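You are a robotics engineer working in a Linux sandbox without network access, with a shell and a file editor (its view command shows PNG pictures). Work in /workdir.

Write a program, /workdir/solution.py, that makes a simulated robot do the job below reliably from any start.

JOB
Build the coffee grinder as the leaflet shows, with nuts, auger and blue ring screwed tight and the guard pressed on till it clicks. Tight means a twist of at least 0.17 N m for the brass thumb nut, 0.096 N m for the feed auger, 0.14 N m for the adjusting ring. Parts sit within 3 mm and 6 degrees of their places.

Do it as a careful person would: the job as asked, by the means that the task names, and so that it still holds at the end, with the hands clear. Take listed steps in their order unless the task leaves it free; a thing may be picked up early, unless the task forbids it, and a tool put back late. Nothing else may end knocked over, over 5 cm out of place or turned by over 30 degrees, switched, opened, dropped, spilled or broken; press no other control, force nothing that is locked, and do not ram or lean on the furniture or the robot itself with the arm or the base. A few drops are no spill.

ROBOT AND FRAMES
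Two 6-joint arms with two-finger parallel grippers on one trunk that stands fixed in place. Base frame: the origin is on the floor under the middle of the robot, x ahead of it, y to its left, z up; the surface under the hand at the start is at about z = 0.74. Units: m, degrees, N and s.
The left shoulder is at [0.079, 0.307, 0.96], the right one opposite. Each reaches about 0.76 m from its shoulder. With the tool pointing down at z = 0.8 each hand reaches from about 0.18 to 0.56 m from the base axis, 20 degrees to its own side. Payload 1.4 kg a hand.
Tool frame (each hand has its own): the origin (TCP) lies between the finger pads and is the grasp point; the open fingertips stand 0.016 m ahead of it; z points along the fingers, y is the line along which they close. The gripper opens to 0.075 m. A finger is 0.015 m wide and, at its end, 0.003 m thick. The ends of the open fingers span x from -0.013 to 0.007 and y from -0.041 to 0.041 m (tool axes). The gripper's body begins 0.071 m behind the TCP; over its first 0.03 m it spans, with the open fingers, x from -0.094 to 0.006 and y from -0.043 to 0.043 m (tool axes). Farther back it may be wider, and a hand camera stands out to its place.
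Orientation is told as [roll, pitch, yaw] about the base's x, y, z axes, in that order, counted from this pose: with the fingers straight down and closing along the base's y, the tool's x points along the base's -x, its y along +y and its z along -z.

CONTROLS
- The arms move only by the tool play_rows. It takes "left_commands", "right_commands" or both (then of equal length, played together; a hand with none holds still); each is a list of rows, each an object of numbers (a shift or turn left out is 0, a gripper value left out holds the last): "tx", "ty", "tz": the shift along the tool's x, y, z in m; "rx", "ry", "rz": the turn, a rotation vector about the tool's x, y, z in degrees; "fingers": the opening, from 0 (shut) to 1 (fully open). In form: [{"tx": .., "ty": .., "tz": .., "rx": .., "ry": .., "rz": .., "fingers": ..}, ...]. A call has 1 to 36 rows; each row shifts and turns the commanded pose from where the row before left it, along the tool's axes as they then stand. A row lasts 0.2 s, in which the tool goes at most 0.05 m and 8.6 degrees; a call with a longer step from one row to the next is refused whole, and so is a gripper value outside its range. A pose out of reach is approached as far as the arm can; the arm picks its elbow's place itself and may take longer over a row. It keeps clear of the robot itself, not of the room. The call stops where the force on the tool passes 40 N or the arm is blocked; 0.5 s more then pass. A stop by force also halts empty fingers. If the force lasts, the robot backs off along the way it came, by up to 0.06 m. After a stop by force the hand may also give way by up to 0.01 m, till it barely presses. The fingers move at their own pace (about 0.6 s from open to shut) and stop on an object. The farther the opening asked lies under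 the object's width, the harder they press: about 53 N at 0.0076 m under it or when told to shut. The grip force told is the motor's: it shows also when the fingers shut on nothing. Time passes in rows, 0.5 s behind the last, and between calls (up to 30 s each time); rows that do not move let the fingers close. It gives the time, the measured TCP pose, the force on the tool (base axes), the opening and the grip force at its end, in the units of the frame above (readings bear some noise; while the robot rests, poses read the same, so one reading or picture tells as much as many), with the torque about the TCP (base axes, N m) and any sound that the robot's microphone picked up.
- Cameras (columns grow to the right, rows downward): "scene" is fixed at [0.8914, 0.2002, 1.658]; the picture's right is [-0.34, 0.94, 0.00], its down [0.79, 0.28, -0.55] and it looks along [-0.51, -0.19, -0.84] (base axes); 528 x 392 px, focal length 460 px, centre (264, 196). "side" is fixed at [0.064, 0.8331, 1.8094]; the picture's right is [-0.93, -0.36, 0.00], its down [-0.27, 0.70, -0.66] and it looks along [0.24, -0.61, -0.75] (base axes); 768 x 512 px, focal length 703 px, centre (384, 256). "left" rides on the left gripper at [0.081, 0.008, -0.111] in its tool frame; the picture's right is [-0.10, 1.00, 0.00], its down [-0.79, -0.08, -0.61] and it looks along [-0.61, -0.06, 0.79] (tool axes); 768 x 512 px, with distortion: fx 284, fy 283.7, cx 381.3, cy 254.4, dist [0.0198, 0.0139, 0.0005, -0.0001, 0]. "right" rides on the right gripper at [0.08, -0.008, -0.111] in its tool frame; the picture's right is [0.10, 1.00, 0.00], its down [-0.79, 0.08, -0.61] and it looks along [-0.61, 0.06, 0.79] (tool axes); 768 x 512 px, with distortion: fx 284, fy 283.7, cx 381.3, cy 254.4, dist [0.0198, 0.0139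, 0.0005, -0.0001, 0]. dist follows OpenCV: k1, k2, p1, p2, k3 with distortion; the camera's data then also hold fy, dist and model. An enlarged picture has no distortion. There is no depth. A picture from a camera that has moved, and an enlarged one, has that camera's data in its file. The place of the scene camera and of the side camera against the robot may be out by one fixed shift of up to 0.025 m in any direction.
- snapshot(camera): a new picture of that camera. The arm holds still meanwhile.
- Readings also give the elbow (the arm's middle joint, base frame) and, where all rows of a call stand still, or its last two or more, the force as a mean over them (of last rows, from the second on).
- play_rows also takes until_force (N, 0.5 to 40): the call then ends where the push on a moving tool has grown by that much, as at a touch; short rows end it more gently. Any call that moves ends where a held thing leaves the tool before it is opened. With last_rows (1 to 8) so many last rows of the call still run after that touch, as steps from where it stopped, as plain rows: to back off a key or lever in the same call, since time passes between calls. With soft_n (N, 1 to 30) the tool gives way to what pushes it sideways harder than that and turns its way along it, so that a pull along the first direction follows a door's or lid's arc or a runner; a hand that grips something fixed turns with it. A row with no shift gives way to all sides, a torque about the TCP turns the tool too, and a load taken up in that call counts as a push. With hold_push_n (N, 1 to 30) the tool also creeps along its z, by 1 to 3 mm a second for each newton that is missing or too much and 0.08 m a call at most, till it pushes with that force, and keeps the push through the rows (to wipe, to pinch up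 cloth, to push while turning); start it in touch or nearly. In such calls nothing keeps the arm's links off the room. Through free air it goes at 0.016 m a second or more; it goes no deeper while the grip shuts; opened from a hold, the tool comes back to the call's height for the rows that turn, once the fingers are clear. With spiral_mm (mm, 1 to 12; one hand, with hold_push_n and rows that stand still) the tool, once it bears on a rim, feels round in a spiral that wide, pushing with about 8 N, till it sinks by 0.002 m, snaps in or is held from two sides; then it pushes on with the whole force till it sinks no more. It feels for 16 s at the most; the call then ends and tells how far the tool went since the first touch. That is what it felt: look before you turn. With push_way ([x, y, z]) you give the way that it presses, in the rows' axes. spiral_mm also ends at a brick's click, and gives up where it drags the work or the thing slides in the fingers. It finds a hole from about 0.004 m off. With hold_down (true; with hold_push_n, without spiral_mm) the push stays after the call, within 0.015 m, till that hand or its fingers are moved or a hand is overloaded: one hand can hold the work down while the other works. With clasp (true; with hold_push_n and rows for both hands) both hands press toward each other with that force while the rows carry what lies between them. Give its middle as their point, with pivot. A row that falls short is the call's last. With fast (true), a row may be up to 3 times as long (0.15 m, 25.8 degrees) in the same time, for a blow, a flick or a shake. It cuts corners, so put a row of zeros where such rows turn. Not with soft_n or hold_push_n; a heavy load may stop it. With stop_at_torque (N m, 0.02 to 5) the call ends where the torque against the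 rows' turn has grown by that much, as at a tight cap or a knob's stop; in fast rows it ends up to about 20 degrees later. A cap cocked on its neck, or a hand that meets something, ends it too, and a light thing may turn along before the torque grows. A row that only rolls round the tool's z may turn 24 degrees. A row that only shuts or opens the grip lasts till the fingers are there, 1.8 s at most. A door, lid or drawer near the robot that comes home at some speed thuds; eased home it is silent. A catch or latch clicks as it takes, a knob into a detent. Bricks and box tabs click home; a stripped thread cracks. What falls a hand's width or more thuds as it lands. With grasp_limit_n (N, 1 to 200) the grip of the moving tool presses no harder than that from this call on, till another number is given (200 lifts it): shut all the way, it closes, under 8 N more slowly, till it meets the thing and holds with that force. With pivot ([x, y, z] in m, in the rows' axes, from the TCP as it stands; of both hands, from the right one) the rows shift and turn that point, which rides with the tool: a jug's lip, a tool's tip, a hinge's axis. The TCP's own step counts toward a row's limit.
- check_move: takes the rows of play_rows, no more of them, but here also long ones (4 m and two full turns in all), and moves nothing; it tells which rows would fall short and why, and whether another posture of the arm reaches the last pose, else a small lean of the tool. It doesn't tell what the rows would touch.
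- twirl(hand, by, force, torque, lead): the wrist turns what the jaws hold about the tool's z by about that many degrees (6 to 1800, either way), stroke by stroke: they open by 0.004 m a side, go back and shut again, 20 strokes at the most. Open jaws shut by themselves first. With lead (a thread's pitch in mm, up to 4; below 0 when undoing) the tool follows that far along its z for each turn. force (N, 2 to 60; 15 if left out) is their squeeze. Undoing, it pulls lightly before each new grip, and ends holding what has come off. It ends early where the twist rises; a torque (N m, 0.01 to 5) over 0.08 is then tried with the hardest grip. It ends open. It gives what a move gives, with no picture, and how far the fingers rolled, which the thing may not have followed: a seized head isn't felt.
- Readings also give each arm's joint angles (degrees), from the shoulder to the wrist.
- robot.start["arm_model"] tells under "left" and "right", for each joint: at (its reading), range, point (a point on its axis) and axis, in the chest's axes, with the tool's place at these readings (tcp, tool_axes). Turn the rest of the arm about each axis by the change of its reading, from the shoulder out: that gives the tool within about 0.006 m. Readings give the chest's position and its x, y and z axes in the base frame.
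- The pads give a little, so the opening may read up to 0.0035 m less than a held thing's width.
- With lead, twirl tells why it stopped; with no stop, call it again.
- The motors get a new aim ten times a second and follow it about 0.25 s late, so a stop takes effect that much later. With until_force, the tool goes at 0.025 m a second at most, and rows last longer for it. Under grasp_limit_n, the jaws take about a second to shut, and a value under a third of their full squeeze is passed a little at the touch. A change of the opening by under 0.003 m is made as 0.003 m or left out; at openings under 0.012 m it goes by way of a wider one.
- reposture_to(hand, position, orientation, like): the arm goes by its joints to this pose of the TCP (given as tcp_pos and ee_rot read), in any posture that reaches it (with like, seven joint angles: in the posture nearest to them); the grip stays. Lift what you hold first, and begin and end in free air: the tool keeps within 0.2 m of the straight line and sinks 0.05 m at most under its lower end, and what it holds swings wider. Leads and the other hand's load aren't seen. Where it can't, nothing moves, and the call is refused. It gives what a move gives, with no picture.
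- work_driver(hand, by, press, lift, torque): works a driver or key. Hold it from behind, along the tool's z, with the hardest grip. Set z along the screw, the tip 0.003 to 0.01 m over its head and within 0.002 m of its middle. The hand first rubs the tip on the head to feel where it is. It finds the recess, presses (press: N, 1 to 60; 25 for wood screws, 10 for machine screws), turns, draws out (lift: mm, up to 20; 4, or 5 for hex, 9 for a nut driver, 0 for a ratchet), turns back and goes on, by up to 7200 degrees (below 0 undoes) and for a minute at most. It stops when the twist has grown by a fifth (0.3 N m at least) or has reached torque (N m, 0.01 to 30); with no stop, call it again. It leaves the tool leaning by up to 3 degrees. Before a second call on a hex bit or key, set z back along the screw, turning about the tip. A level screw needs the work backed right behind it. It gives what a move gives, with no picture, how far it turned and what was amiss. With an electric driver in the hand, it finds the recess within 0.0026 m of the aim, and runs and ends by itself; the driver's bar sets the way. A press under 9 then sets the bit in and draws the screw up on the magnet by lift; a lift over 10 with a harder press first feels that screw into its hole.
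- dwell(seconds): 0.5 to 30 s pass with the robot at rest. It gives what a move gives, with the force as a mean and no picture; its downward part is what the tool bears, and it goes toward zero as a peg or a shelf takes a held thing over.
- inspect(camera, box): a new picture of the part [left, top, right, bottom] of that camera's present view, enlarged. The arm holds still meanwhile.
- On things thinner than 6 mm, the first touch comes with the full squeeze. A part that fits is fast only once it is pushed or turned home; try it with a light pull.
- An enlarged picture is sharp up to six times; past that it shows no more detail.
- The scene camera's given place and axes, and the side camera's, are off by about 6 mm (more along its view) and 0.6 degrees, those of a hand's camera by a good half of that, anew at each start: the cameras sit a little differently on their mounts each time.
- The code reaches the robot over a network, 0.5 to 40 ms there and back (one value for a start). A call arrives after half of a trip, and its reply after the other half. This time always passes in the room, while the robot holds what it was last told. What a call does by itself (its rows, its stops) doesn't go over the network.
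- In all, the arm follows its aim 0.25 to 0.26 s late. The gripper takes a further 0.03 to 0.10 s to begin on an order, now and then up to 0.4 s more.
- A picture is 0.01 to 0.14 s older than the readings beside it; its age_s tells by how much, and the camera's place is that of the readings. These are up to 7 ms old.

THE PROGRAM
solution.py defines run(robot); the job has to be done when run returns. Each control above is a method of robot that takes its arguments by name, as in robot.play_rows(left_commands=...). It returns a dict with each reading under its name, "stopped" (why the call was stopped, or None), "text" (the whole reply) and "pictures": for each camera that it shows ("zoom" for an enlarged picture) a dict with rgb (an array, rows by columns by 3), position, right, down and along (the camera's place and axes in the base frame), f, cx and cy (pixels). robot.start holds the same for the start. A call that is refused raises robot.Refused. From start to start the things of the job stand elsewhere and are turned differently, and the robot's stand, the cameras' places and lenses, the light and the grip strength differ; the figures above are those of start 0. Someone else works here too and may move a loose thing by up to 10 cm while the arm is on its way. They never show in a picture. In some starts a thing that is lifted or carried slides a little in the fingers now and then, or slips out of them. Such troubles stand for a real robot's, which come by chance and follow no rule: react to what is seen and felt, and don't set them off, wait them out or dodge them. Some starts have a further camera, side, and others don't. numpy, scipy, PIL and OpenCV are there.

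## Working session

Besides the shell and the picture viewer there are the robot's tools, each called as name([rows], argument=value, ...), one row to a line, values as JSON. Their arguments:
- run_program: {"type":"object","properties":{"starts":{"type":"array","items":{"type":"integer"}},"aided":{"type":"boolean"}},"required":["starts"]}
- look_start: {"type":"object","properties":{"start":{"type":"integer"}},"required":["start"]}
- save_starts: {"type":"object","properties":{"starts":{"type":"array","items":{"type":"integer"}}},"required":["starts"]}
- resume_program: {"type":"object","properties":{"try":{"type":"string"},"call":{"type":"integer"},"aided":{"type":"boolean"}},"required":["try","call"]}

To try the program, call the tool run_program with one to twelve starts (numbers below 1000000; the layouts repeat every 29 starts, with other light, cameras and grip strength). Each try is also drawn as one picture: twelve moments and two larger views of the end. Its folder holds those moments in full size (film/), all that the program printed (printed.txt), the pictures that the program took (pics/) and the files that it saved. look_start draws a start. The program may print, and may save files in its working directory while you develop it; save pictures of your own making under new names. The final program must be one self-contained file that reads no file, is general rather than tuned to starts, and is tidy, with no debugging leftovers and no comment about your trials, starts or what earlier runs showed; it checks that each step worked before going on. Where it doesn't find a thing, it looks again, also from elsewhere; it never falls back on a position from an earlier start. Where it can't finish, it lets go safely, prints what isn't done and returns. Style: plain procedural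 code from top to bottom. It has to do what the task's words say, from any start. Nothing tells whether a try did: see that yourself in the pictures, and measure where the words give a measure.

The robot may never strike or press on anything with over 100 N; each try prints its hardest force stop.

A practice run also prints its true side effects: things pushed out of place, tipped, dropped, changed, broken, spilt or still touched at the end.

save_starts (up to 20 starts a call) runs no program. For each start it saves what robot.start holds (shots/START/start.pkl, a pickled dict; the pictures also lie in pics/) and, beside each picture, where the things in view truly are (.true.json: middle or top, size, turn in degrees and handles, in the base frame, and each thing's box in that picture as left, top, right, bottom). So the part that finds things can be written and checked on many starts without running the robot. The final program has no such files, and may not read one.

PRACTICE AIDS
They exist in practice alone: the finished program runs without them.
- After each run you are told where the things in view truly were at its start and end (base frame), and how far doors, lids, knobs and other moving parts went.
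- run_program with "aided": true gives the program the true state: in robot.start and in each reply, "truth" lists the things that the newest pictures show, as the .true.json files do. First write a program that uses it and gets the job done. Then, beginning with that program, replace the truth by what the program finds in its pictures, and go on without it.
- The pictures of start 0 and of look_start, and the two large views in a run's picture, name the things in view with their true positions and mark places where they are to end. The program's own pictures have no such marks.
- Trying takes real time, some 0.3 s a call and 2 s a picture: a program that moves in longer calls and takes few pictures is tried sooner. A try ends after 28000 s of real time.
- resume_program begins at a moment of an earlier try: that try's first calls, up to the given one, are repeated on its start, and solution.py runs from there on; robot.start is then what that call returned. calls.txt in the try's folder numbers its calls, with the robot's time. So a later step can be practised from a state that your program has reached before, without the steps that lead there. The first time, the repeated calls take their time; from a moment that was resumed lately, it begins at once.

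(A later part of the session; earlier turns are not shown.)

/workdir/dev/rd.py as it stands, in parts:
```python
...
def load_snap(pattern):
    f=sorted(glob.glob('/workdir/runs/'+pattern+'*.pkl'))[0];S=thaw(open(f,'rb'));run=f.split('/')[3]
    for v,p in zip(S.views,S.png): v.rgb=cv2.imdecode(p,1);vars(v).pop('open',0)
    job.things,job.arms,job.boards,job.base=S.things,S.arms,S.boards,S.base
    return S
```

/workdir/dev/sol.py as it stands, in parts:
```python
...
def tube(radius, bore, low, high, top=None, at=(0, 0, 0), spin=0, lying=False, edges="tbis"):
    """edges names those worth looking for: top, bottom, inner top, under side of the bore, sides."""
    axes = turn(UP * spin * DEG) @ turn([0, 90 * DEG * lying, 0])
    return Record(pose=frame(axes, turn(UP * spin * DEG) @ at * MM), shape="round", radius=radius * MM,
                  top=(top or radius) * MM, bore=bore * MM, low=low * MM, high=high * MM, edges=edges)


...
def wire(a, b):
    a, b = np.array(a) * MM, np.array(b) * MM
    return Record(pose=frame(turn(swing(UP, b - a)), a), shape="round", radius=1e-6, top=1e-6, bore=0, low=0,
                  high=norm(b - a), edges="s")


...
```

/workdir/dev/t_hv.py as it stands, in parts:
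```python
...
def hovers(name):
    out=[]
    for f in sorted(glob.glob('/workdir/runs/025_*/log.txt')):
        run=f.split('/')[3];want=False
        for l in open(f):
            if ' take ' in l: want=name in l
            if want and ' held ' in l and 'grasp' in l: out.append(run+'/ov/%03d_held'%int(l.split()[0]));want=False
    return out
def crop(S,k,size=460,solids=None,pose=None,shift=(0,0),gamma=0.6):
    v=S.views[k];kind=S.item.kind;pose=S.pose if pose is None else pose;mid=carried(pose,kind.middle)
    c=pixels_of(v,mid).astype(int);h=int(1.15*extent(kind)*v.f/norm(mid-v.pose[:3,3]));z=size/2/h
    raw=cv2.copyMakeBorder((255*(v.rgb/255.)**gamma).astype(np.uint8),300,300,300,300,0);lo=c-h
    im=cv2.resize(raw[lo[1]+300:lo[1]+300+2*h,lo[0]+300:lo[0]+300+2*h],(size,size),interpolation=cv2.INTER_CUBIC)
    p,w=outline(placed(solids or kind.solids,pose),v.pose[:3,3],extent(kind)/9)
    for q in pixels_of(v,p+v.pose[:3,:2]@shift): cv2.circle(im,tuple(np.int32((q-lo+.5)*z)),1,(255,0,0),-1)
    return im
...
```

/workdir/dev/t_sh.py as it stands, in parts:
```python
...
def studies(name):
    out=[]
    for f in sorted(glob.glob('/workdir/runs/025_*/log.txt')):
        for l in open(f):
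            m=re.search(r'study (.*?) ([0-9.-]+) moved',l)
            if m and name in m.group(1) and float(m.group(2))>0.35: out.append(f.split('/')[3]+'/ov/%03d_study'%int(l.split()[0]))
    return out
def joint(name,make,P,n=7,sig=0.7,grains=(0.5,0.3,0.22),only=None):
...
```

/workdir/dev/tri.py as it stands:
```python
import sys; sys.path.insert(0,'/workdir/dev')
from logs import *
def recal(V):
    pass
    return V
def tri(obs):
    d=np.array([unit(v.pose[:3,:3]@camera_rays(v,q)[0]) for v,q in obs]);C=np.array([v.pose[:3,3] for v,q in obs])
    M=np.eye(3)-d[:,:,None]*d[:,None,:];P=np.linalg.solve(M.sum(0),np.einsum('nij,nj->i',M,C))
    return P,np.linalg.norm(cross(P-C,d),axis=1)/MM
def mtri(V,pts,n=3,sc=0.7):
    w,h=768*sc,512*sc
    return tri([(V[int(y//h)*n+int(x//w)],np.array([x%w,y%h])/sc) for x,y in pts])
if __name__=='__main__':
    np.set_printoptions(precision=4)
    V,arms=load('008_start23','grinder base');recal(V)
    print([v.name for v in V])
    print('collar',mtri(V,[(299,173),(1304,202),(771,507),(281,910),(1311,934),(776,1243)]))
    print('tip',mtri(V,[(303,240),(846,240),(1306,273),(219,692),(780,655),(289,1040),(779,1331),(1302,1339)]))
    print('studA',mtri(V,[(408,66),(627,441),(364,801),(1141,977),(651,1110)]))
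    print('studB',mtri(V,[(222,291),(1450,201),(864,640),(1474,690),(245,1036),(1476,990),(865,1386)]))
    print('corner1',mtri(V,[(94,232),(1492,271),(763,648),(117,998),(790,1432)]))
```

View /workdir/pics/v.png

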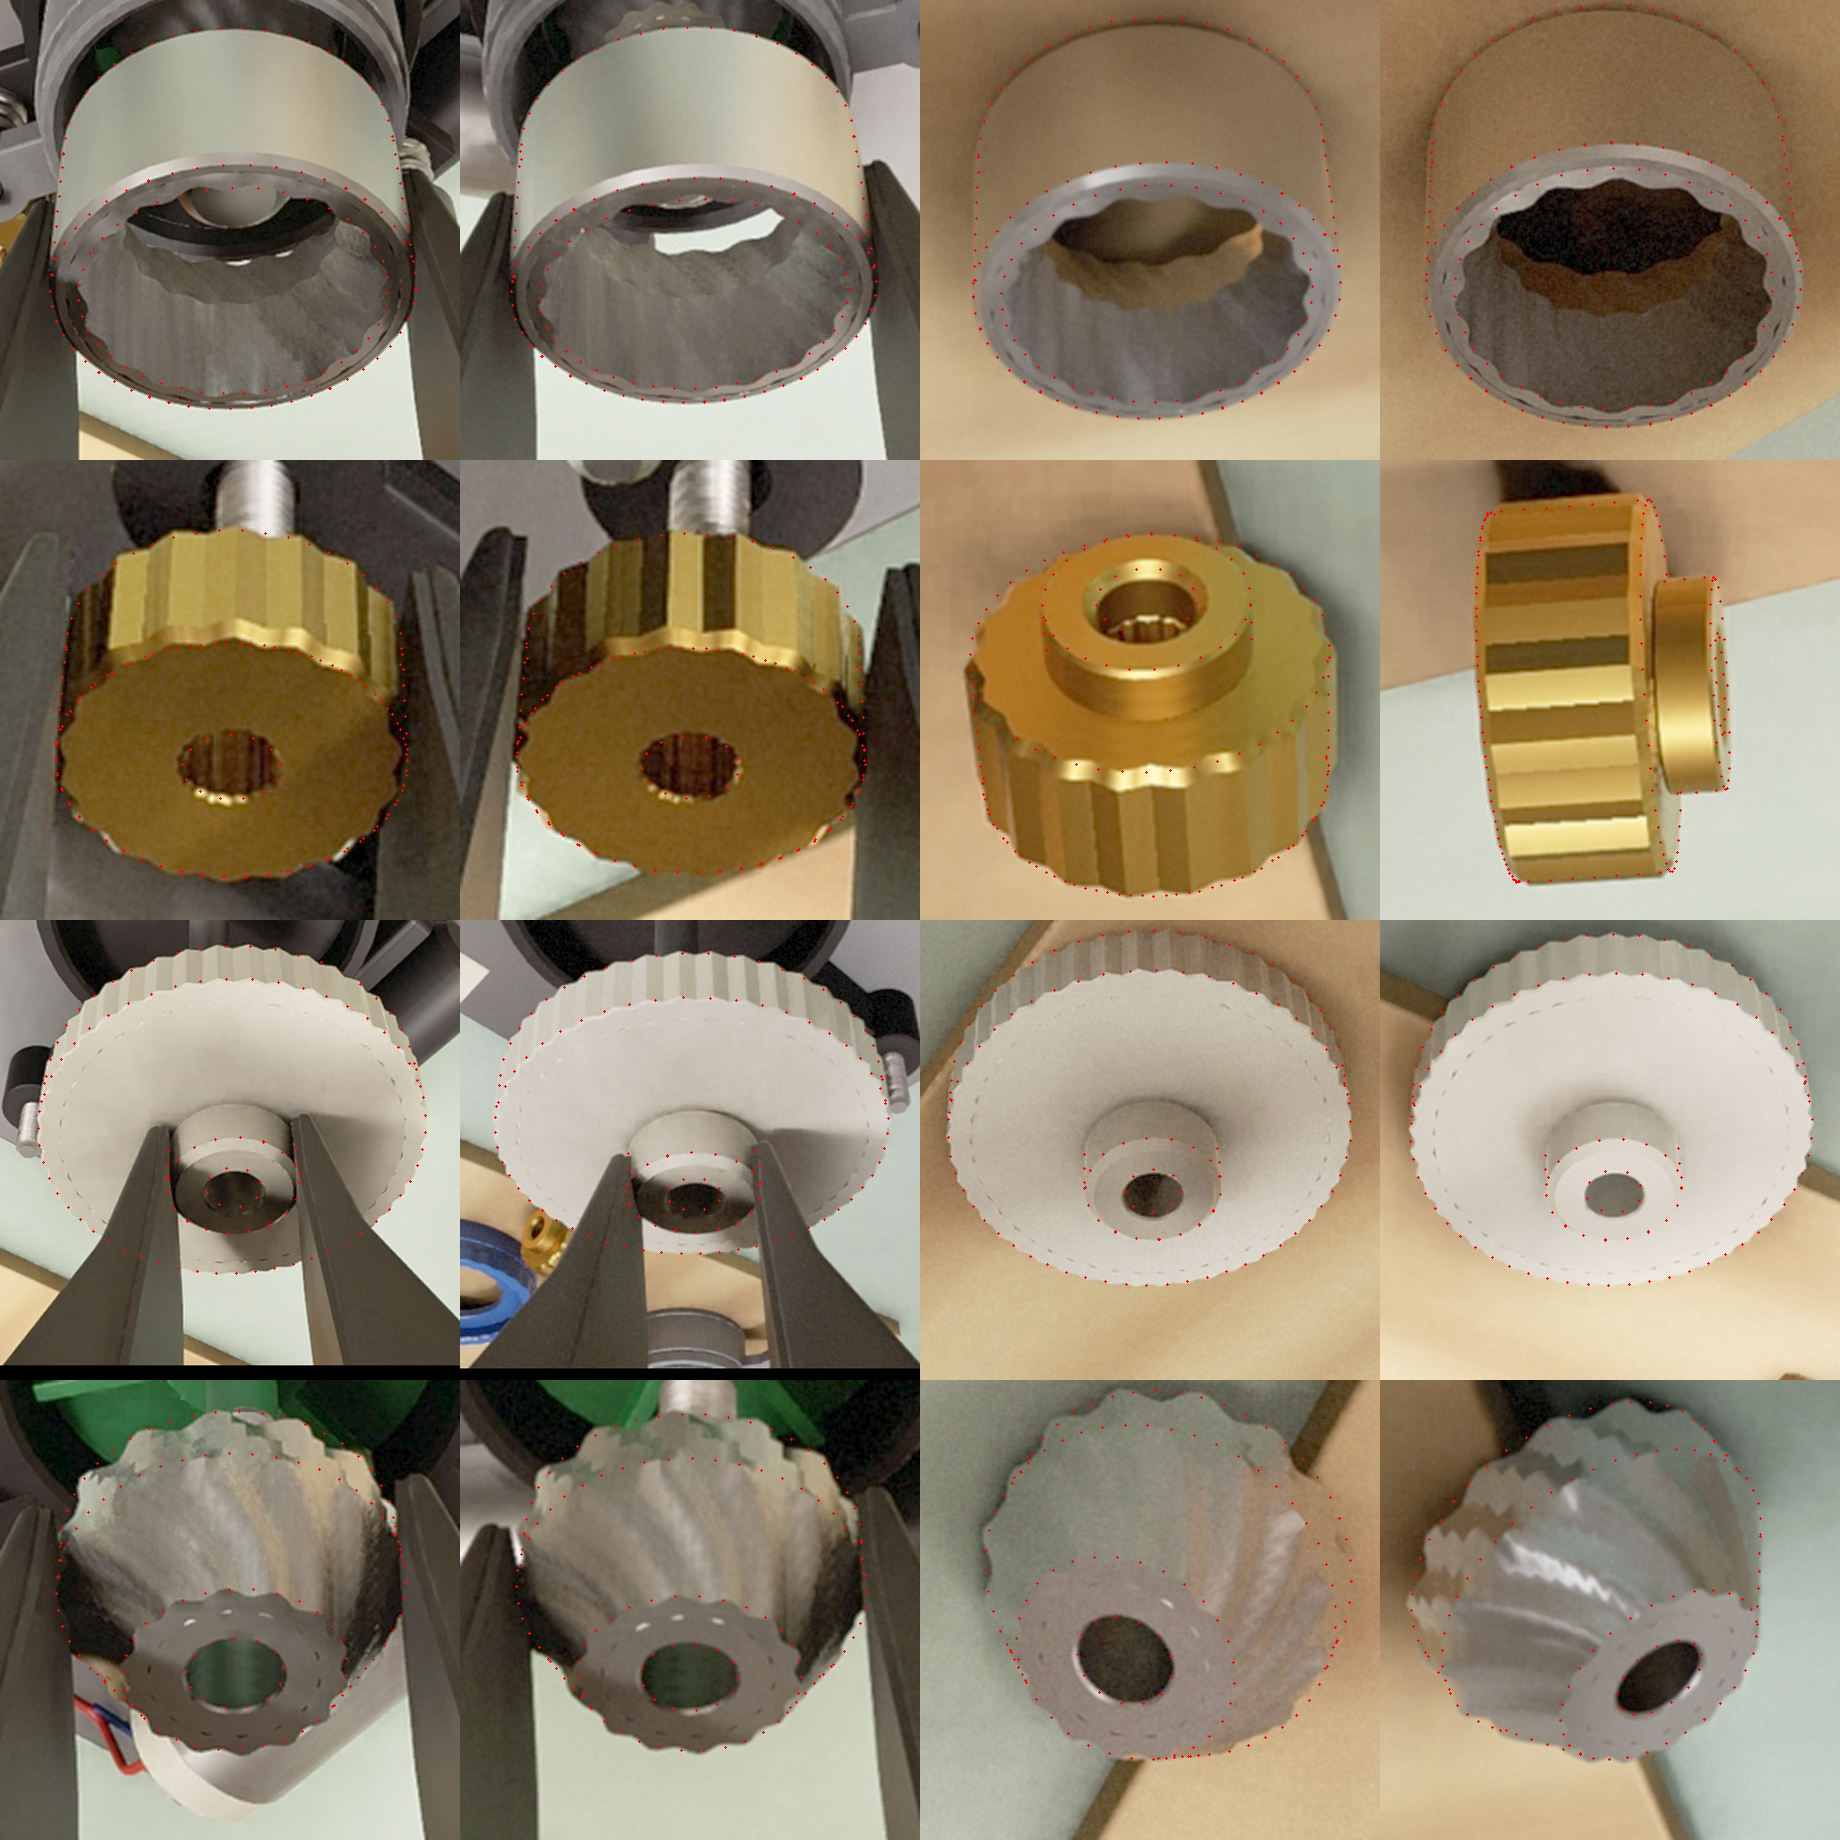

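```bash
cd /workdir/dev; cat > t_sh2.py <<'E'
exec(open('t_sh.py').read().split("if __name__=='__main__':\n  rows")[0])
rows=[]
for c in (0.8,1.0,1.2):
  r=joint('ring burr',lambda p:[tube(p.r,p.b,0,p.h-c,edges='tbs'),tube(p.r,p.b,p.h-c,p.h,top=p.r-c,edges='ti')],dict(r=21.5,b=17.9,h=24),sig=0.4)
  if c==1: rows.append(r)
for c in (0.6,0.8,1.0):
  r=joint('nut',lambda p:[tube(p.r,p.b,p.l,p.h-c,edges='tbs'),tube(p.r,p.b,p.h-c,p.h,top=p.r-c,edges='ti'),tube(p.rc,3.3,0,p.l,edges='bsu')],dict(r=12.2,b=3.4,h=15,rc=7,l=4.5),sig=0.4)
  if c==.8: rows.append(r)
for c in (1.0,1.3,1.6):
  r=joint('gear',lambda p:[tube(p.r,0,0,p.t),tube(p.rh,p.b,p.t,p.h-c,edges='ts'),tube(p.rh,p.b,p.h-c,p.h,top=p.rh-c,edges='ti')],dict(r=30,t=9,rh=10,b=4.3,h=19),sig=0.6)
  if c==1.3: rows.append(r)
cv2.imwrite('/workdir/pics/v.png',cv2.resize(np.vstack(rows)[...,::-1],None,fx=0.8,fy=0.8,interpolation=cv2.INTER_AREA))
E
python3 t_sh2.py
```

```text
ring burr 10 score 0.68 r=21.30(0.01) b=17.33(0.02) h=23.27(0.04)
ring burr 10 score 0.71 r=21.38(0.01) b=17.32(0.02) h=23.08(0.04)
ring burr 10 score 0.63 r=21.41(0.01) b=17.30(0.02) h=23.20(0.04)
nut 14 score 0.59 r=12.22(0.02) b=3.27(0.04) h=14.82(0.05) rc=6.87(0.04) l=4.66(0.05)
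nut 14 score 0.61 r=12.25(0.02) b=3.32(0.04) h=14.88(0.05) rc=6.88(0.04) l=4.66(0.05)
nut 14 score 0.60 r=12.30(0.02) b=3.39(0.04) h=14.90(0.05) rc=6.91(0.04) l=4.64(0.05)
gear 14 score 0.66 r=30.16(0.02) t=8.45(0.03) rh=9.97(0.01) b=4.38(0.02) h=18.50(0.03)
gear 14 score 0.67 r=30.16(0.02) t=8.45(0.03) rh=10.03(0.01) b=4.42(0.03) h=18.72(0.03)
gear 14 score 0.63 r=30.16(0.02) t=8.45(0.03) rh=10.09(0.02) b=4.48(0.04) h=18.93(0.04)
```

```bash
cd /workdir/dev; grep -n "def all_edges" -A12 meas.py; cat > t_sh3.py <<'E'
exec(open('t_sh.py').read().split("if __name__=='__main__':\n  rows")[0])
rows=[]
rows.append(joint('guard',lambda p:[tube(p.r,p.b,0,p.t),tube(p.rk,0,4,p.h1,edges='ts'),tube(p.rk,0,p.h1,p.h,top=p.rt,edges='t')],dict(r=29,b=19.5,t=7.5,rk=8,h1=19.5,h=23.5,rt=4.5),sig=0.8))
rows.append(joint('spring',lambda p:[tube(p.r,p.b,0,p.h)],dict(r=5,b=3.3,h=14),sig=0.5))
rows.append(joint('adjusting',lambda p:[tube(p.r,p.b,0,p.h),tube(p.b,p.b2,p.l-1.7,p.l,edges='i')],dict(r=29.4,b=25,h=16,b2=18,l=11),sig=0.5))
rows.append(joint('gasket',lambda p:[tube(p.r,p.b,0,p.h)],dict(r=24.5,b=17.8,h=10),sig=0.5,only=studies('gasket')))
joint('washer',lambda p:[tube(p.r,p.b,0,p.h)],dict(r=15,b=4.8,h=5),sig=0.5)
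joint('paddle',lambda p:[tube(p.r,0,0,p.t),tube(9,p.b,p.t,p.h,edges='i')],dict(r=25,b=4.7,t=2.6,h=8),sig=0.5)
cv2.imwrite('/workdir/pics/v.png',cv2.resize(np.vstack(rows)[...,::-1],None,fx=0.75,fy=0.75,interpolation=cv2.INTER_AREA))
E
python3 t_sh3.py
```

```text
72:def all_edges(solids,eye,spacing):
73-    out=[]
74-    for s in solids:
75-        e=solid_edges(s,(eye-s.pose[:3,3])@s.pose[:3,:3],spacing)@s.pose[:3,:3].T;e[:,0]+=s.pose[:3,3];out.append(e)
76-    return np.concatenate(out)
77-def shape_fit(make,P,V,pose,radius,grains=(0.6,0.35,0.25),sig=1.5,cover=(),tilt=2.0,verbose=True):
78-    """make(Record of params in mm)->solids; refines params, pose and per-view shifts"""
79-    names=list(P);x=np.array([P[n] for n in names],float);x0=x.copy();mk=lambda x:make(Record(**dict(zip(names,x))))
80-    sh=np.zeros((len(V),2));pose0=pose
81-    for g in grains:
82-        parts=[patch(v,pose[:3,3],radius,g*MM) for v in V];n=len(x);size=n+6+2*len(V)
83-        for w in (3,2,1.3,1):
84-            prior=np.r_[np.full(n,sig),[10*MM]*3,[tilt*DEG]*2,20*DEG,np.full(2*len(V),0.6*MM)]**-2.
guard 8 score 0.72 r=29.31(0.02) b=19.11(0.02) t=7.83(0.03) rk=7.79(0.03) h1=20.48(0.06) h=23.77(0.05) rt=4.94(0.03)
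spring 14 score 0.62 r=4.80(0.02) b=3.51(0.04) h=13.85(0.09)
adjusting 8 score 0.70 r=29.42(0.02) b=24.92(0.02) h=15.29(0.03) b2=17.99(0.02) l=10.33(0.04)
gasket 5 score 0.78 r=24.56(0.03) b=17.87(0.03) h=7.83(0.05)
washer 14 score 0.78 r=14.91(0.02) b=4.47(0.03) h=4.42(0.04)
paddle 14 score 0.79 r=24.78(0.02) b=4.41(0.02) t=1.89(0.03) h=7.49(0.04)
```

View /workdir/pics/v.png

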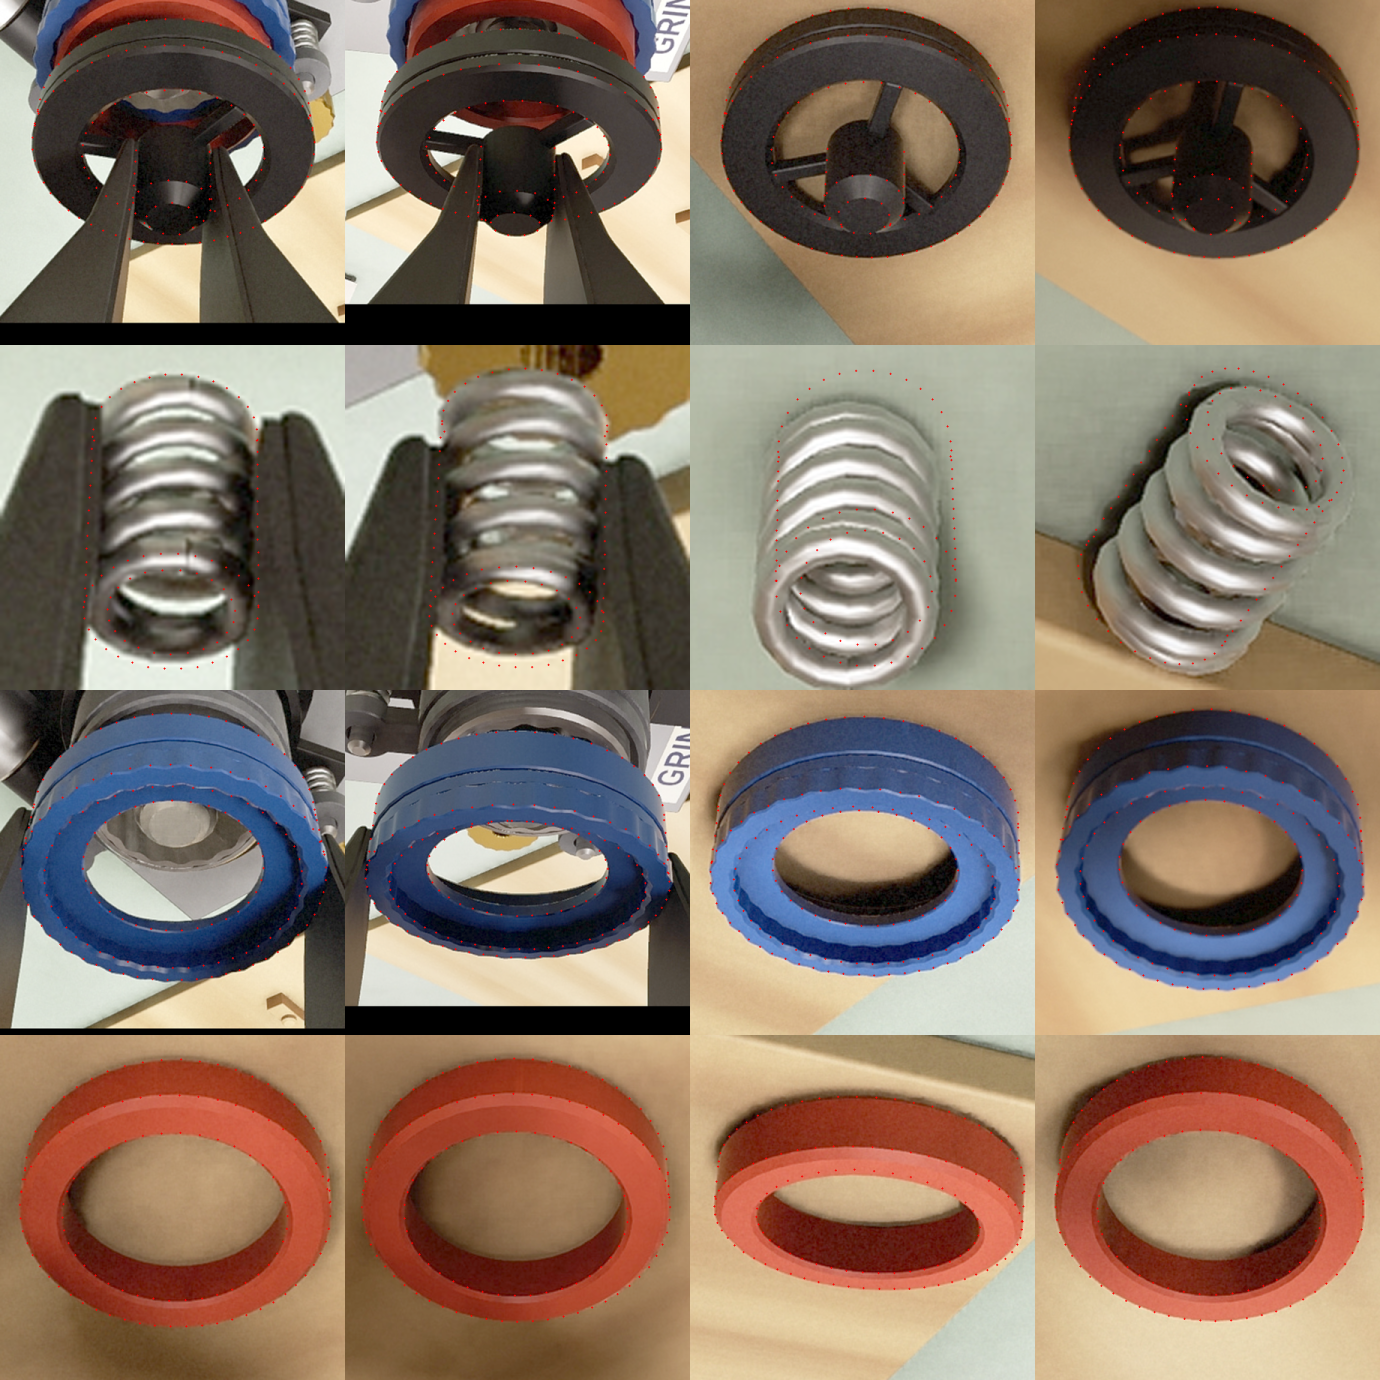

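```bash
cd /workdir; cat src/42_find.py
```

```text
# ---------------------------------------------------------------- finding things

def thing(kind, pose):
    return Record(kind=kind, pose=pose, seat=None, refused=[], score=0.0, pressed=False)


def parts_of(kind):
    return [item for item in job.things if item.kind is kind]


def built():
    return [item for item in job.things if item.seat is not None]


def loose():
    return [item for item in job.things if item.seat is None]


def move_base(pose):
    for item in built():
        item.pose = pose @ item.seat


def centre_of(item):
    return carried(item.pose, item.kind.middle)


def extent(kind):
    return np.hypot(kind.radius, kind.height / 2)


def ground_height(points):
    """The height of table and boards under points, with the boards' edges smoothed."""
    flat = np.asarray(points) * [1, 1, 0] + UP * (TABLE + BOARD) / 2
    inside = [np.min(TRAY.solids[0].half[:2] - np.abs(carried(inverse(board.pose), flat)[..., :2]), -1)
              for board in job.boards]
    return TABLE + (BOARD - TABLE) * np.clip(0.5 + np.max(inside + [flat[..., 0] * 0 - 1], 0) / (12 * MM), 0, 1)


def open_pixels(view):
    if not hasattr(view, "open"):
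        view.open = 1 - cv2.dilate(hand_shadow(view, view), np.ones((7, 7), np.uint8))
    return view.open


def steepest(views, points, count, values):
    """For each point, what values(view) holds at it in the views that look down on it best."""
    costs, found = [], []
    for view in views:
        pixels, way = pixels_of(view, points), points - view.pose[:3, 3]
        seen = (sample(open_pixels(view), pixels) > 0) & (way @ view.pose[:3, 2] > 0)
        costs.append(np.where(seen, dot(way, way) / np.abs(way[..., 2]), np.inf).astype(np.float32))
        found.append(sample(values(view), pixels) * seen[..., None])
    return np.take_along_axis(np.array(found), np.argsort(costs, 0)[:count, ..., None], 0)


def views_on(views, point, radius, count):
    """The views that show the surroundings of a point best."""
    ring = point + np.array([level(angle) for angle in np.arange(8) * np.pi / 4] + [UP * 0]) * radius
    costs = []
    for view in views:
        way = point - view.pose[:3, 3]
        seen = np.mean(sample(open_pixels(view), pixels_of(view, ring)[None]) > 0) * (way @ view.pose[:3, 2] > 0)
        costs.append(dot(way, way) / abs(way[2]) / max(seen, 1e-3) ** 2)
    return [views[k] for k in np.argsort(costs)[:count] if costs[k] < 2]


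def grid(low, high, step, height):
    x, y = np.meshgrid(np.arange(low[0], high[0], step), np.arange(low[1], high[1], step), indexing="ij")
    return np.dstack([x, y, x * 0 + height])


def tint(rgb):
    """Brightness, and red and blue against green, as logarithms."""
    return cv2.transform(cv2.log(rgb + np.float32(12)), np.array([[0, 1, 0], [1, -1, 0], [0, -1, 1.0]]))


def map_ground(views):
    """Learns each camera's colour of the table, and finds the table's outline, the two boards and what stands beside them."""
    cells = grid((0.14, -0.62), (0.84, 0.72), 4 * MM, BOARD)
    for arm in job.arms:
        colours = tint(steepest([view for view in views if view.arm is arm], cells, 1, lambda view: view.rgb)[0])
        colours = colours[(colours[..., 0] > 4.3) & (np.abs(cells[..., 1] - arm.side * 0.2) < 0.3)]
        arm.table = np.median(colours[colours[:, 1] < np.percentile(colours[:, 1], 10) + 0.12], 0)
    colours = steepest(views, cells, 1, lambda view: tint(view.rgb) - view.arm.table)[0]
    green = np.float32((np.abs(colours[..., 1]) < 0.1) & (np.abs(colours[..., 2]) < 0.15) & (colours[..., 0] > -1))
    wood = np.float32((colours[..., 1] > 0.12) & (colours[..., 2] < -0.12))
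    shape, scores = grid((-0.2, -0.2), (0.2, 0.2), 4 * MM, 0) + [2 * MM, 2 * MM, 0], []
    yaws = np.arange(-30, 31, 2) * DEG
    for yaw in yaws:
        out = np.max(np.abs(shape @ turn(UP * yaw))[..., :2] - TRAY.solids[0].half[:2], -1)
        inner, outer = np.float32((out < 0) & (out > -0.04)), np.float32((out > 0) & (out < 0.025))
        scores.append(cv2.filter2D(wood, -1, inner / inner.sum()) + cv2.filter2D(green, -1, outer / outer.sum()))
    scores, job.boards = np.array(scores), []
    for _ in range(2):
        k, i, j = np.unravel_index(scores.argmax(), scores.shape)
        scores[:, :, np.abs(cells[0, :, 1] - cells[i, j, 1]) < 0.3] = 0
        pose = frame(turn(UP * yaws[k]), [*cells[i, j, :2], TABLE])
        found = fit(TRAY.solids, pose, views_on(views, pose[:3, 3], 0.12, 6), 0.22, (3, 1.5), LYING_FLAT)
        job.boards.append(thing(TRAY, found.pose))
    job.boards.sort(key=lambda board: board.pose[1, 3])
    bare = cv2.morphologyEx(np.uint8(green + (ground_height(cells) > TABLE) > 0), cv2.MORPH_OPEN, np.ones((4, 4)))
    border = max(cv2.findContours(bare, cv2.RETR_EXTERNAL, cv2.CHAIN_APPROX_SIMPLE)[0], key=cv2.contourArea)
    job.cells, job.table = cells, cv2.fillConvexPoly(0 * bare, cv2.convexHull(border), 1)
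    foreign = cv2.morphologyEx(np.uint8((job.table > bare) & ~between_boards(cells)), cv2.MORPH_OPEN, np.ones((11, 11)))
    job.foreign = (foreign > 0) & (beside_boards(cells) > 0.02)
    depth = cv2.distanceTransform(foreign, cv2.DIST_L2, 5) * 4 * MM
    job.clutter = (cells + UP * np.minimum(depth - 5 * MM, 22 * MM)[..., None])[job.foreign]


def looks(view):
    """For each pixel: its tint against the table's, and how much more than plain ground or a straight edge it shows."""
    xx, xy, yy = cv2.split(cv2.GaussianBlur(slopes_of(view.rgb), (0, 0), 4))
    corners = np.sqrt(np.maximum((xx + yy) / 2 - cv2.magnitude((xx - yy) / 2, xy), 0))
    return np.dstack([tint(view.rgb) - view.arm.table, corners])


def chart(views, low, high):
    """What the pictures agree on, over the ground between two corners."""
    cells = grid(low, high, 3 * MM, 0)
    cells[..., 2] = ground_height(cells)
    values = np.median(steepest(views, cells + UP * 7 * MM, 3, looks), 0)
    return Record(cells=cells, colour=values[..., :3], busy=np.minimum(values[..., 3], 0.04), views=views)


def colour_gap(kind, colour):
    return (((colour - kind.colour) / [0.4, 0.13, 0.17]) ** 2).sum(-1)


def likely_spots(kind, ground, allowed, count):
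    blur = np.clip(0.6 * kind.radius, 4 * MM, 25 * MM) / (3 * MM)
    alike = np.float32(np.exp(-0.5 * colour_gap(kind, ground.colour)) * allowed)
    likely = cv2.GaussianBlur(alike, (0, 0), blur) * cv2.GaussianBlur(np.float32(ground.busy * allowed), (0, 0), blur) ** 2
    peaks = (likely == cv2.dilate(likely, np.ones((7, 7)))) & (likely > 0.01 * likely.max())
    return ground.cells[peaks][np.argsort(-likely[peaks])[:count]]


def resting_turns(kind):
    steps = {0: 1, 1: 40, 3: 12}[kind.folds]
    turns = [turn(UP * k * 2 * np.pi / steps / max(kind.folds, 1)) for k in range(steps)]
    for tilt in kind.tilts:
        steps = int(16 * np.sin(tilt * DEG) ** 0.7) or 1
        turns += [turn(level(k * 2 * np.pi / steps) * tilt * DEG) for k in range(steps)]
    return turns


def rough_outline(kind, eye, spacing):
    """The outline as from about that direction, kept for further use."""
    rise = round(angle_between(eye, UP) / (8 * DEG))
    side = round(heading(eye) / (30 * DEG)) % 12 if kind.folds else 0
    if (rise, side, spacing) not in kind.outlines:
        eye_at = kind.middle + turn(UP * side * 30 * DEG) @ turn([0, rise * 8 * DEG, 0]) @ UP * 0.28
        kind.outlines[rise, side, spacing] = np.array(outline(kind.solids, eye_at, spacing))
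    return kind.outlines[rise, side, spacing] @ turn(UP * (0 if kind.folds else -heading(eye)))


def edge_patches(views, centre, radius, grain):
    """Patches that tell, for eight directions, how surely such an edge runs near each pixel."""
    parts = [part for part in (patch(view, centre, radius, grain) for view in views) if part]
    for part in parts:
        maps = []
        for angle in np.arange(8) * np.pi / 8:
            strength = edge_strength(part.slopes, np.float32(np.cos(angle)), np.float32(np.sin(angle)))
            clear = cv2.dilate(strength ** 2 / (strength ** 2 + 0.03 ** 2), np.ones((2, 2)))
            clear = cv2.GaussianBlur(clear, (0, 0), 0.8) - 0.5 * cv2.GaussianBlur(clear, (0, 0), 5)
            maps.append(np.where(part.free > 0, clear, np.float32(0.05)))
        part.maps, part.grain = np.array(maps), grain
    return parts


def agreement(part, points, ways, moves):
    """How well edges lie on those of a patch, for each of some shifts in pixels."""
    pixels, normals = projected_edges(part, points, ways)
    bins = np.int32(np.rint(np.arctan2(normals[:, 1], normals[:, 0]) / (np.pi / 8))) % 8
    strides = [1, part.free.shape[1]]
    spots = np.int32(np.rint(pixels)) @ strides + bins * part.free.size
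    return part.maps.take(spots[:, None] + moves @ strides, mode="clip").mean(0)


def scan(kind, parts, centre, radius):
    """Slides the kind's outline over the ground round centre. Gives (score, pose) for each way that it may lie."""
    if not parts:
        return []
    places = grid(centre - radius, centre + radius + 1e-6, 1.5 * parts[0].grain, 0).reshape(-1, 3)
    places[:, 2] = ground_height(places)
    places = np.concatenate([places + UP * rise * MM for rise in ((0, 7) if kind in (WASHER, PADDLE, CONE) else (0,))])
    moves = [np.int32(np.rint(pixels_of(part, places + kind.middle) - pixels_of(part, centre + kind.middle)))
             for part in parts]
    found = []
    for rotation in resting_turns(kind):
        origin = -(kind.hull @ rotation[2]).min() * UP - (rotation @ kind.middle) * [1, 1, 0]
        pose, total = frame(rotation, centre + origin), 0
        for part, move in zip(parts, moves):
            eye = carried(inverse(pose), part.pose[:3, 3]) - kind.middle
            points, ways = rough_outline(kind, eye, max(2 * MM, round(kind.radius / 6, 3)))
            total = total + agreement(part, carried(pose, points), ways @ rotation.T, move)
        found.append((total.max() / len(parts), frame(rotation, places[total.argmax()] + origin)))
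    return sorted(found, key=lambda pair: -pair[0])


def slid(solids, pose, view, centre, radius, reach, cover=()):
    """The pose shifted across the line of sight to where a picture bears it out best."""
    grain = reach / 12
    for part in edge_patches([view], centre, radius + reach, grain):
        points, ways = outline(solids, carried(inverse(pose), view.pose[:3, 3]), 4 * grain, placed(cover, inverse(pose)))
        points, ways = carried(pose, points), ways @ pose[:3, :3].T
        seen = sample(part.free, pixels_of(part, points)[None])[0] > 0 if len(points) else []
        if np.any(seen):
            moves = np.mgrid[-12:13, -12:13].reshape(2, -1).T
            move = moves[np.argmax(agreement(part, points[seen], ways[seen], moves) - 2e-4 * dot(moves, moves))]
            depth = (centre - view.pose[:3, 3]) @ view.pose[:3, 2]
            return shifted(pose, view.pose[:3, :2] @ move * depth / part.f)
    return pose


def colour_of(kind, pose, views):
    """A part's brightness, redness and blueness against those of the table."""
    inside = (kind.hull[::3] + kind.hull[::3][::-1] * 0.1) / 1.1
    inside = carried(pose, inside[clearance(kind.solids, inside) < 0])
    colours = []
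    for view in views:
        pixels = pixels_of(view, inside)[None]
        colours.append((tint(sample(view.rgb, pixels)) - view.arm.table)[sample(open_pixels(view), pixels) > 0])
    return np.median(np.concatenate(colours + [np.zeros((1, 3))]), 0)


def rating(kind, found, views):
    """How well a fit's edges and colour bear the kind out."""
    return found.score - min(0.025 * colour_gap(kind, colour_of(kind, found.pose, views)), 0.3)


def best_fit(kind, poses, views, grains, spread, cover=(), slack=0.35 * MM):
    """Fits from each of the poses, a coil also turned, and refines the best at the finest grain."""
    radius = extent(kind) + kind.height / 2
    starts = [pose @ frame(turn(UP * spin)) for pose in poses for spin in kind.spins]
    if len(starts) == 1:
        return fit(kind.solids, starts[0], views, radius, grains, spread, cover, slack)
    best = max((fit(kind.solids, pose, views, radius, grains[:-1], spread, cover, slack) for pose in starts),
               key=lambda guess: guess.score)
    return fit(kind.solids, best.pose, views, radius, grains[-2:], spread, cover, slack, best.shifts)


def refit(kind, pose, views, grains):
    return best_fit(kind, [pose], views, grains, LYING_ANYHOW if kind.tilts else LYING_FLAT)


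def guesses(kind, views, spots, count):
    """Fits of the kind near the spots, the best first."""
    reach, scans = min(0.7 * kind.radius, 20 * MM) + 6 * MM, []
    grain = np.clip(kind.radius / 25, 1.2 * MM, 2.4 * MM)
    for spot in spots:
        near = views_on(views, spot, kind.radius, 4)
        for score, pose in scan(kind, edge_patches(near, spot, reach + extent(kind), grain), spot, reach)[:1]:
            scans.append((rating(kind, Record(score=score, pose=pose), near), pose, near))
    found = []
    for _, pose, near in sorted(scans, key=lambda entry: -entry[0])[:count]:
        found.append(refit(kind, pose, near, (grain / MM, grain / MM / 1.5)))
        found[-1].rating = rating(kind, found[-1], near)
    return sorted(found, key=lambda guess: -guess.rating)


def covered(item, points, margin):
    """Whether the ground at the points lies under a thing or close to it."""
    if item.kind.folds:
        solids = placed(item.kind.solids, item.pose)
        gaps = [clearance(solids, points + UP * rise * MM) for rise in (2, 15, 23)]
        return (np.min(gaps, 0) < margin) | (flat_length(points - item.pose[:3, 3]) < 25 * MM)
    return flat_length(points - centre_of(item)) < item.kind.radius + margin


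def beside_boards(points):
    return np.min([np.max(np.abs(carried(inverse(board.pose), points)[..., :2]) - TRAY.solids[0].half[:2], -1)
                   for board in job.boards], 0)


def between_boards(points):
    right, left = [board.pose[:3, 3] for board in job.boards]
    return (dot(points - right, left - right) > 0) & (dot(points - left, left - right) < 0)


def find_base(views, spots, reach):
    """Finds the base, with what is built on it, round some spots."""
    whole = kind(BASE.name, BASE.colour, [solid for item in built() for solid in placed(item.kind.solids, item.seat)], folds=1)
    scans = []
    for spot in spots:
        scans += scan(whole, edge_patches(views_on(views, spot, 0.06, 4), spot, 0.125 + reach, 3 * MM), spot, reach)[:3]
    found = [fit(whole.solids, frame(pose[:3, :3], [*pose[:2, 3], TABLE]), views_on(views, pose[:3, 3], 0.06, 4), 0.16, (3, 2), LYING_FLAT)
             for _, pose in sorted(scans, key=lambda pair: -pair[0])[:5]]
    if not found:
        raise Failed("the base isn't found")
    move_base(max(found, key=lambda guess: guess.score).pose)
    job.base_lost = False


def find_parts(views, kinds):
    """Looks for the parts that are missing: on and round the boards, and round the places where any were lost."""
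    ground = chart(views, (0.16, -0.6), (0.8, 0.68))
    off = np.abs(ground.cells - np.mean([board.pose[:3, 3] for board in job.boards], 0))
    allowed = (beside_boards(ground.cells) < 0.05) | ((off[..., 0] < 0.19) & (off[..., 1] < 0.2))
    for item in job.things:
        allowed &= ~covered(item, ground.cells, 4 * MM)
    for kind in kinds:
        lost = [centre_of(item) for item in job.lost if item.kind is kind]
        area = np.any([flat_length(ground.cells - centre) < 0.14 for centre in lost] + [allowed], 0)
        area &= (job.table > job.foreign)[cell_of(ground.cells)]
        wanted = len(kind.seats) - len(parts_of(kind))
        spots = likely_spots(kind, ground, area, int(np.clip(0.15 / kind.radius, 3, 16)) + 4 * len(lost)) if wanted else []
        found = guesses(kind, views, spots, wanted + 2 + len(lost))
        for guess in found:
            guess.rating -= 0.12 * sum(flat_length(carried(guess.pose, kind.middle) - centre) < 12 * MM for centre in lost)
        for guess in sorted(found, key=lambda guess: -guess.rating):
            item = thing(kind, guess.pose)
            if wanted and not any(covered(other, centre_of(item) * [1, 1, 0] + UP * BOARD, 2 * MM) for other in job.things):
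                job.things.append(item)
                item.rating = guess.rating
                allowed &= ~covered(item, ground.cells, 4 * MM)
                wanted -= 1


def landmarks(item, views):
    """The middle of a thing that lies flat, put at its true height, and the rays on which the pictures show it."""
    kind, radius = item.kind, extent(item.kind) + item.kind.height / 2
    near = [view for view in views_on(views, centre_of(item), kind.radius / 2, 9) if norm(view.pose[:3, 3] - centre_of(item)) < 0.42]
    found = fit(kind.solids, item.pose, near, radius, (1.2, 0.8), LYING_FLAT, slack=0.8 * MM)
    point, sightings = carried(found.pose, kind.middle), []
    for k, shift in found.shifts.items():
        view = near[k]
        part = patch(view, found.pose[:3, 3], radius, 0.7 * MM)
        part.shift = shift
        own = fit_level(kind.solids, found.pose, [part], 0.7 * MM, [1e-6] * 6, slack=2 * MM, windows=(1.5, 1, 1))
        if own.score > 0.4 and own.count > 30:
            ray = (point - view.pose[:3, 3]) @ view.pose[:3, :3] + [*own.shifts[0], 0]
            sightings.append(([other is view for other in views].index(True), unit(ray)))
    foot = TABLE if kind is BASE else ground_height(point) + (7 * MM if kind in (WASHER, PADDLE) else 0)
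    return [(np.array([*point[:2], foot + kind.height / 2]), sightings)] if len(sightings) > 2 else []


def recalibrate(views, pairs):
    """Takes the things found so far as landmarks, and finds them again with the better geometry."""
    marks = [mark for item in job.things if slant(item.pose) < 4 * DEG
             and (item is job.base or beside_boards(centre_of(item)) < 0) for mark in landmarks(item, views)]
    items = job.boards + job.things
    nearest = [views_on(views, centre_of(item), item.kind.radius / 2, 5) for item in items]
    before = [[inverse(view.pose) @ item.pose for view in near] for item, near in zip(items, nearest)]
    calibrate(views, pairs, marks)
    for item, near, poses in zip(items, nearest, before):
        place = np.mean([(view.pose @ pose)[:3, 3] for view, pose in zip(near, poses)], 0)
        if slant(item.pose) < 4 * DEG:
            place[2] = TABLE if item.kind in (BASE, TRAY) else ground_height(place) + 7 * MM * (item.kind in (WASHER, PADDLE))
            item.pose = frame(turn(UP * heading(item.pose[:, 0])), place)
        item.pose = refit(item.kind, frame(item.pose[:3, :3], place), near, (2.5, 1.5, 1)).pose
```

```bash
cd /workdir/dev; cat > t_sp.py <<'E'
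exec(open('t_sh.py').read().split("if __name__=='__main__':\n  rows")[0])
H=hovers('spring');ST=studies('spring');print(len(H),len(ST))
ims=[]
for h in [H[0],H[3],H[7],H[12]]:
    S=load_snap(h);ims.append(crop(S,1,300,solids=[wire((0,0,0),(0,0,1))]))
for h in ST[:40:5]:
    S=load_snap(h);ims.append(crop(S,0,300,solids=[wire((0,0,0),(0,0,1))]))
ims=ims[:12]
cv2.imwrite('/workdir/pics/v.png',np.vstack([np.hstack(ims[i:i+4]) for i in range(0,len(ims)-3,4)])[...,::-1])
E
python3 t_sp.py
```

```text
16 30Traceback (most recent call last):
  File "/workdir/dev/t_sp.py", line 5, in <module>
    S=load_snap(h);ims.append(crop(S,1,300,solids=[wire((0,0,0),(0,0,1))]))
                              ~~~~^^^^^^^^^^^^^^^^^^^^^^^^^^^^^^^^^^^^^^^^
  File "<string>", line 15, in crop
  File "<string>", line 588, in outline
    return umr_minimum(a, axis, None, out, keepdims, initial, where)
ValueError: zero-size array to reduction operation minimum which has no identity
```

View /workdir/pics/v.png

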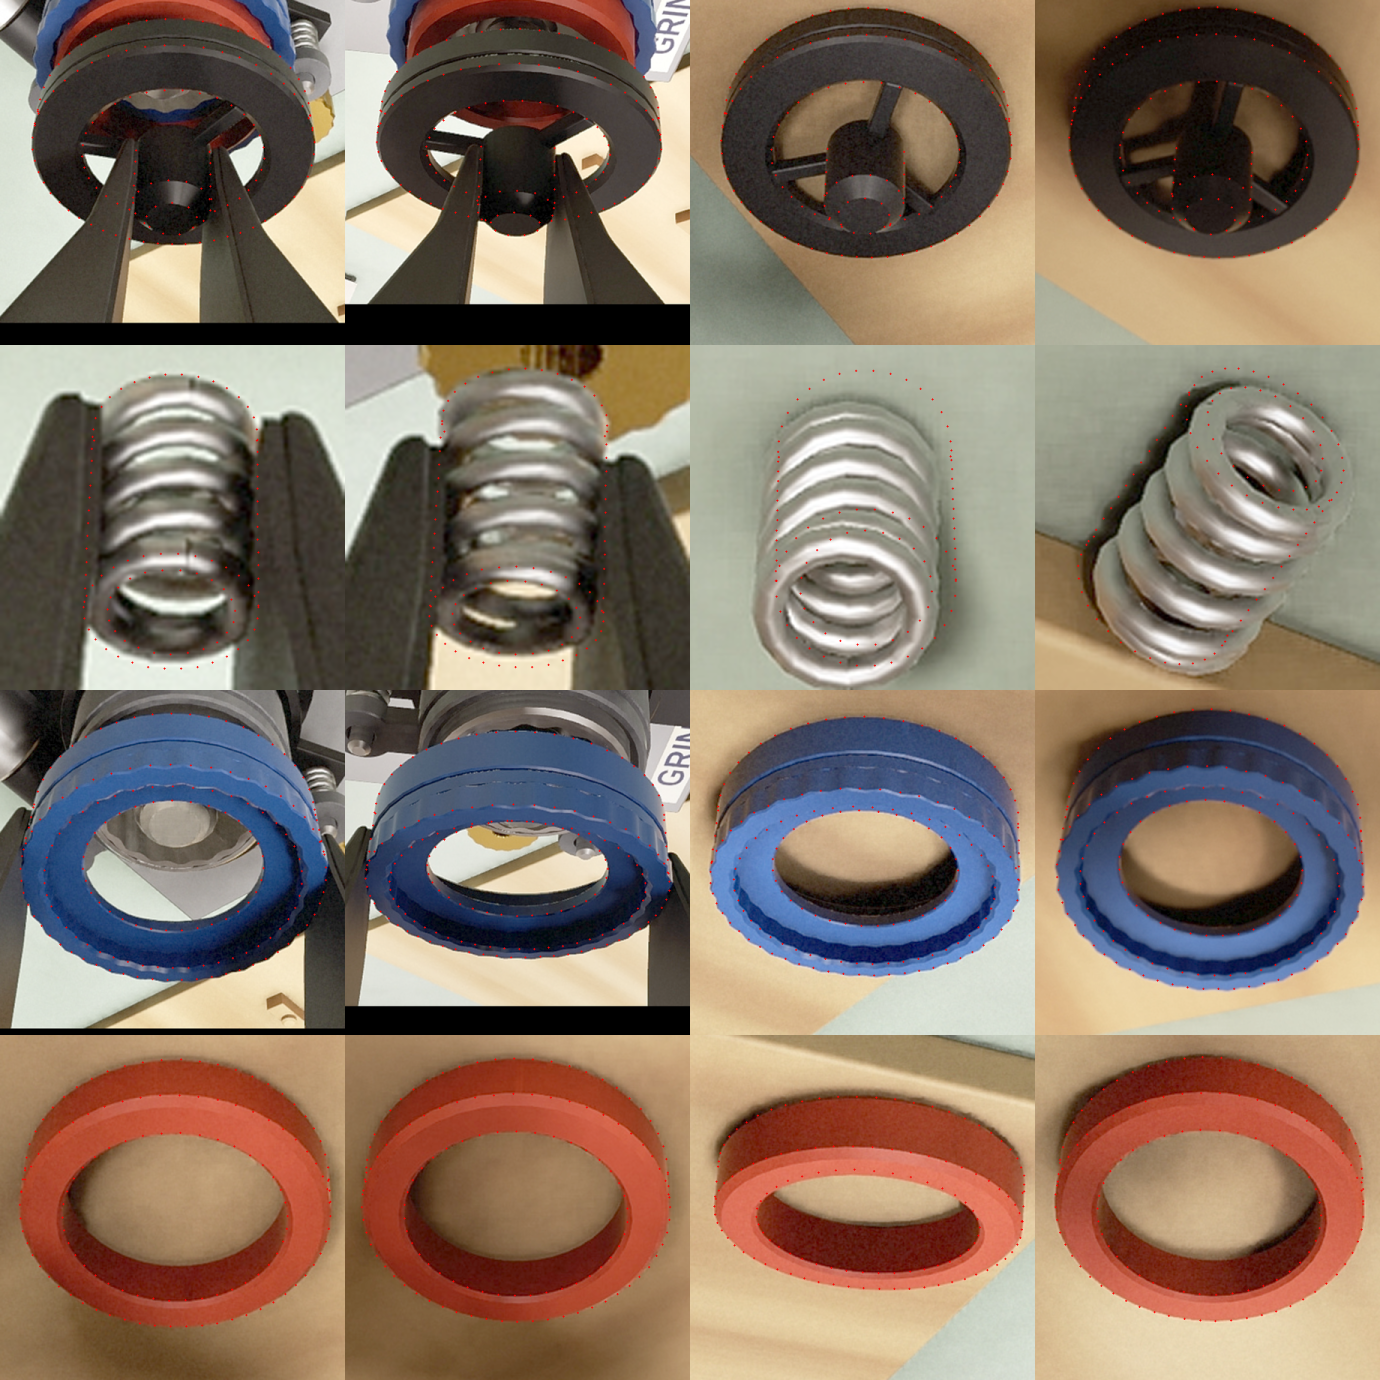

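```bash
cd /workdir/dev; sed -i 's/solids=\[wire((0,0,0),(0,0,1))\]/solids=[tube(0.1,0,0,14)]/' t_sp.py; rm ../pics/v.png; python3 t_sp.py
```

```text
16 30
```

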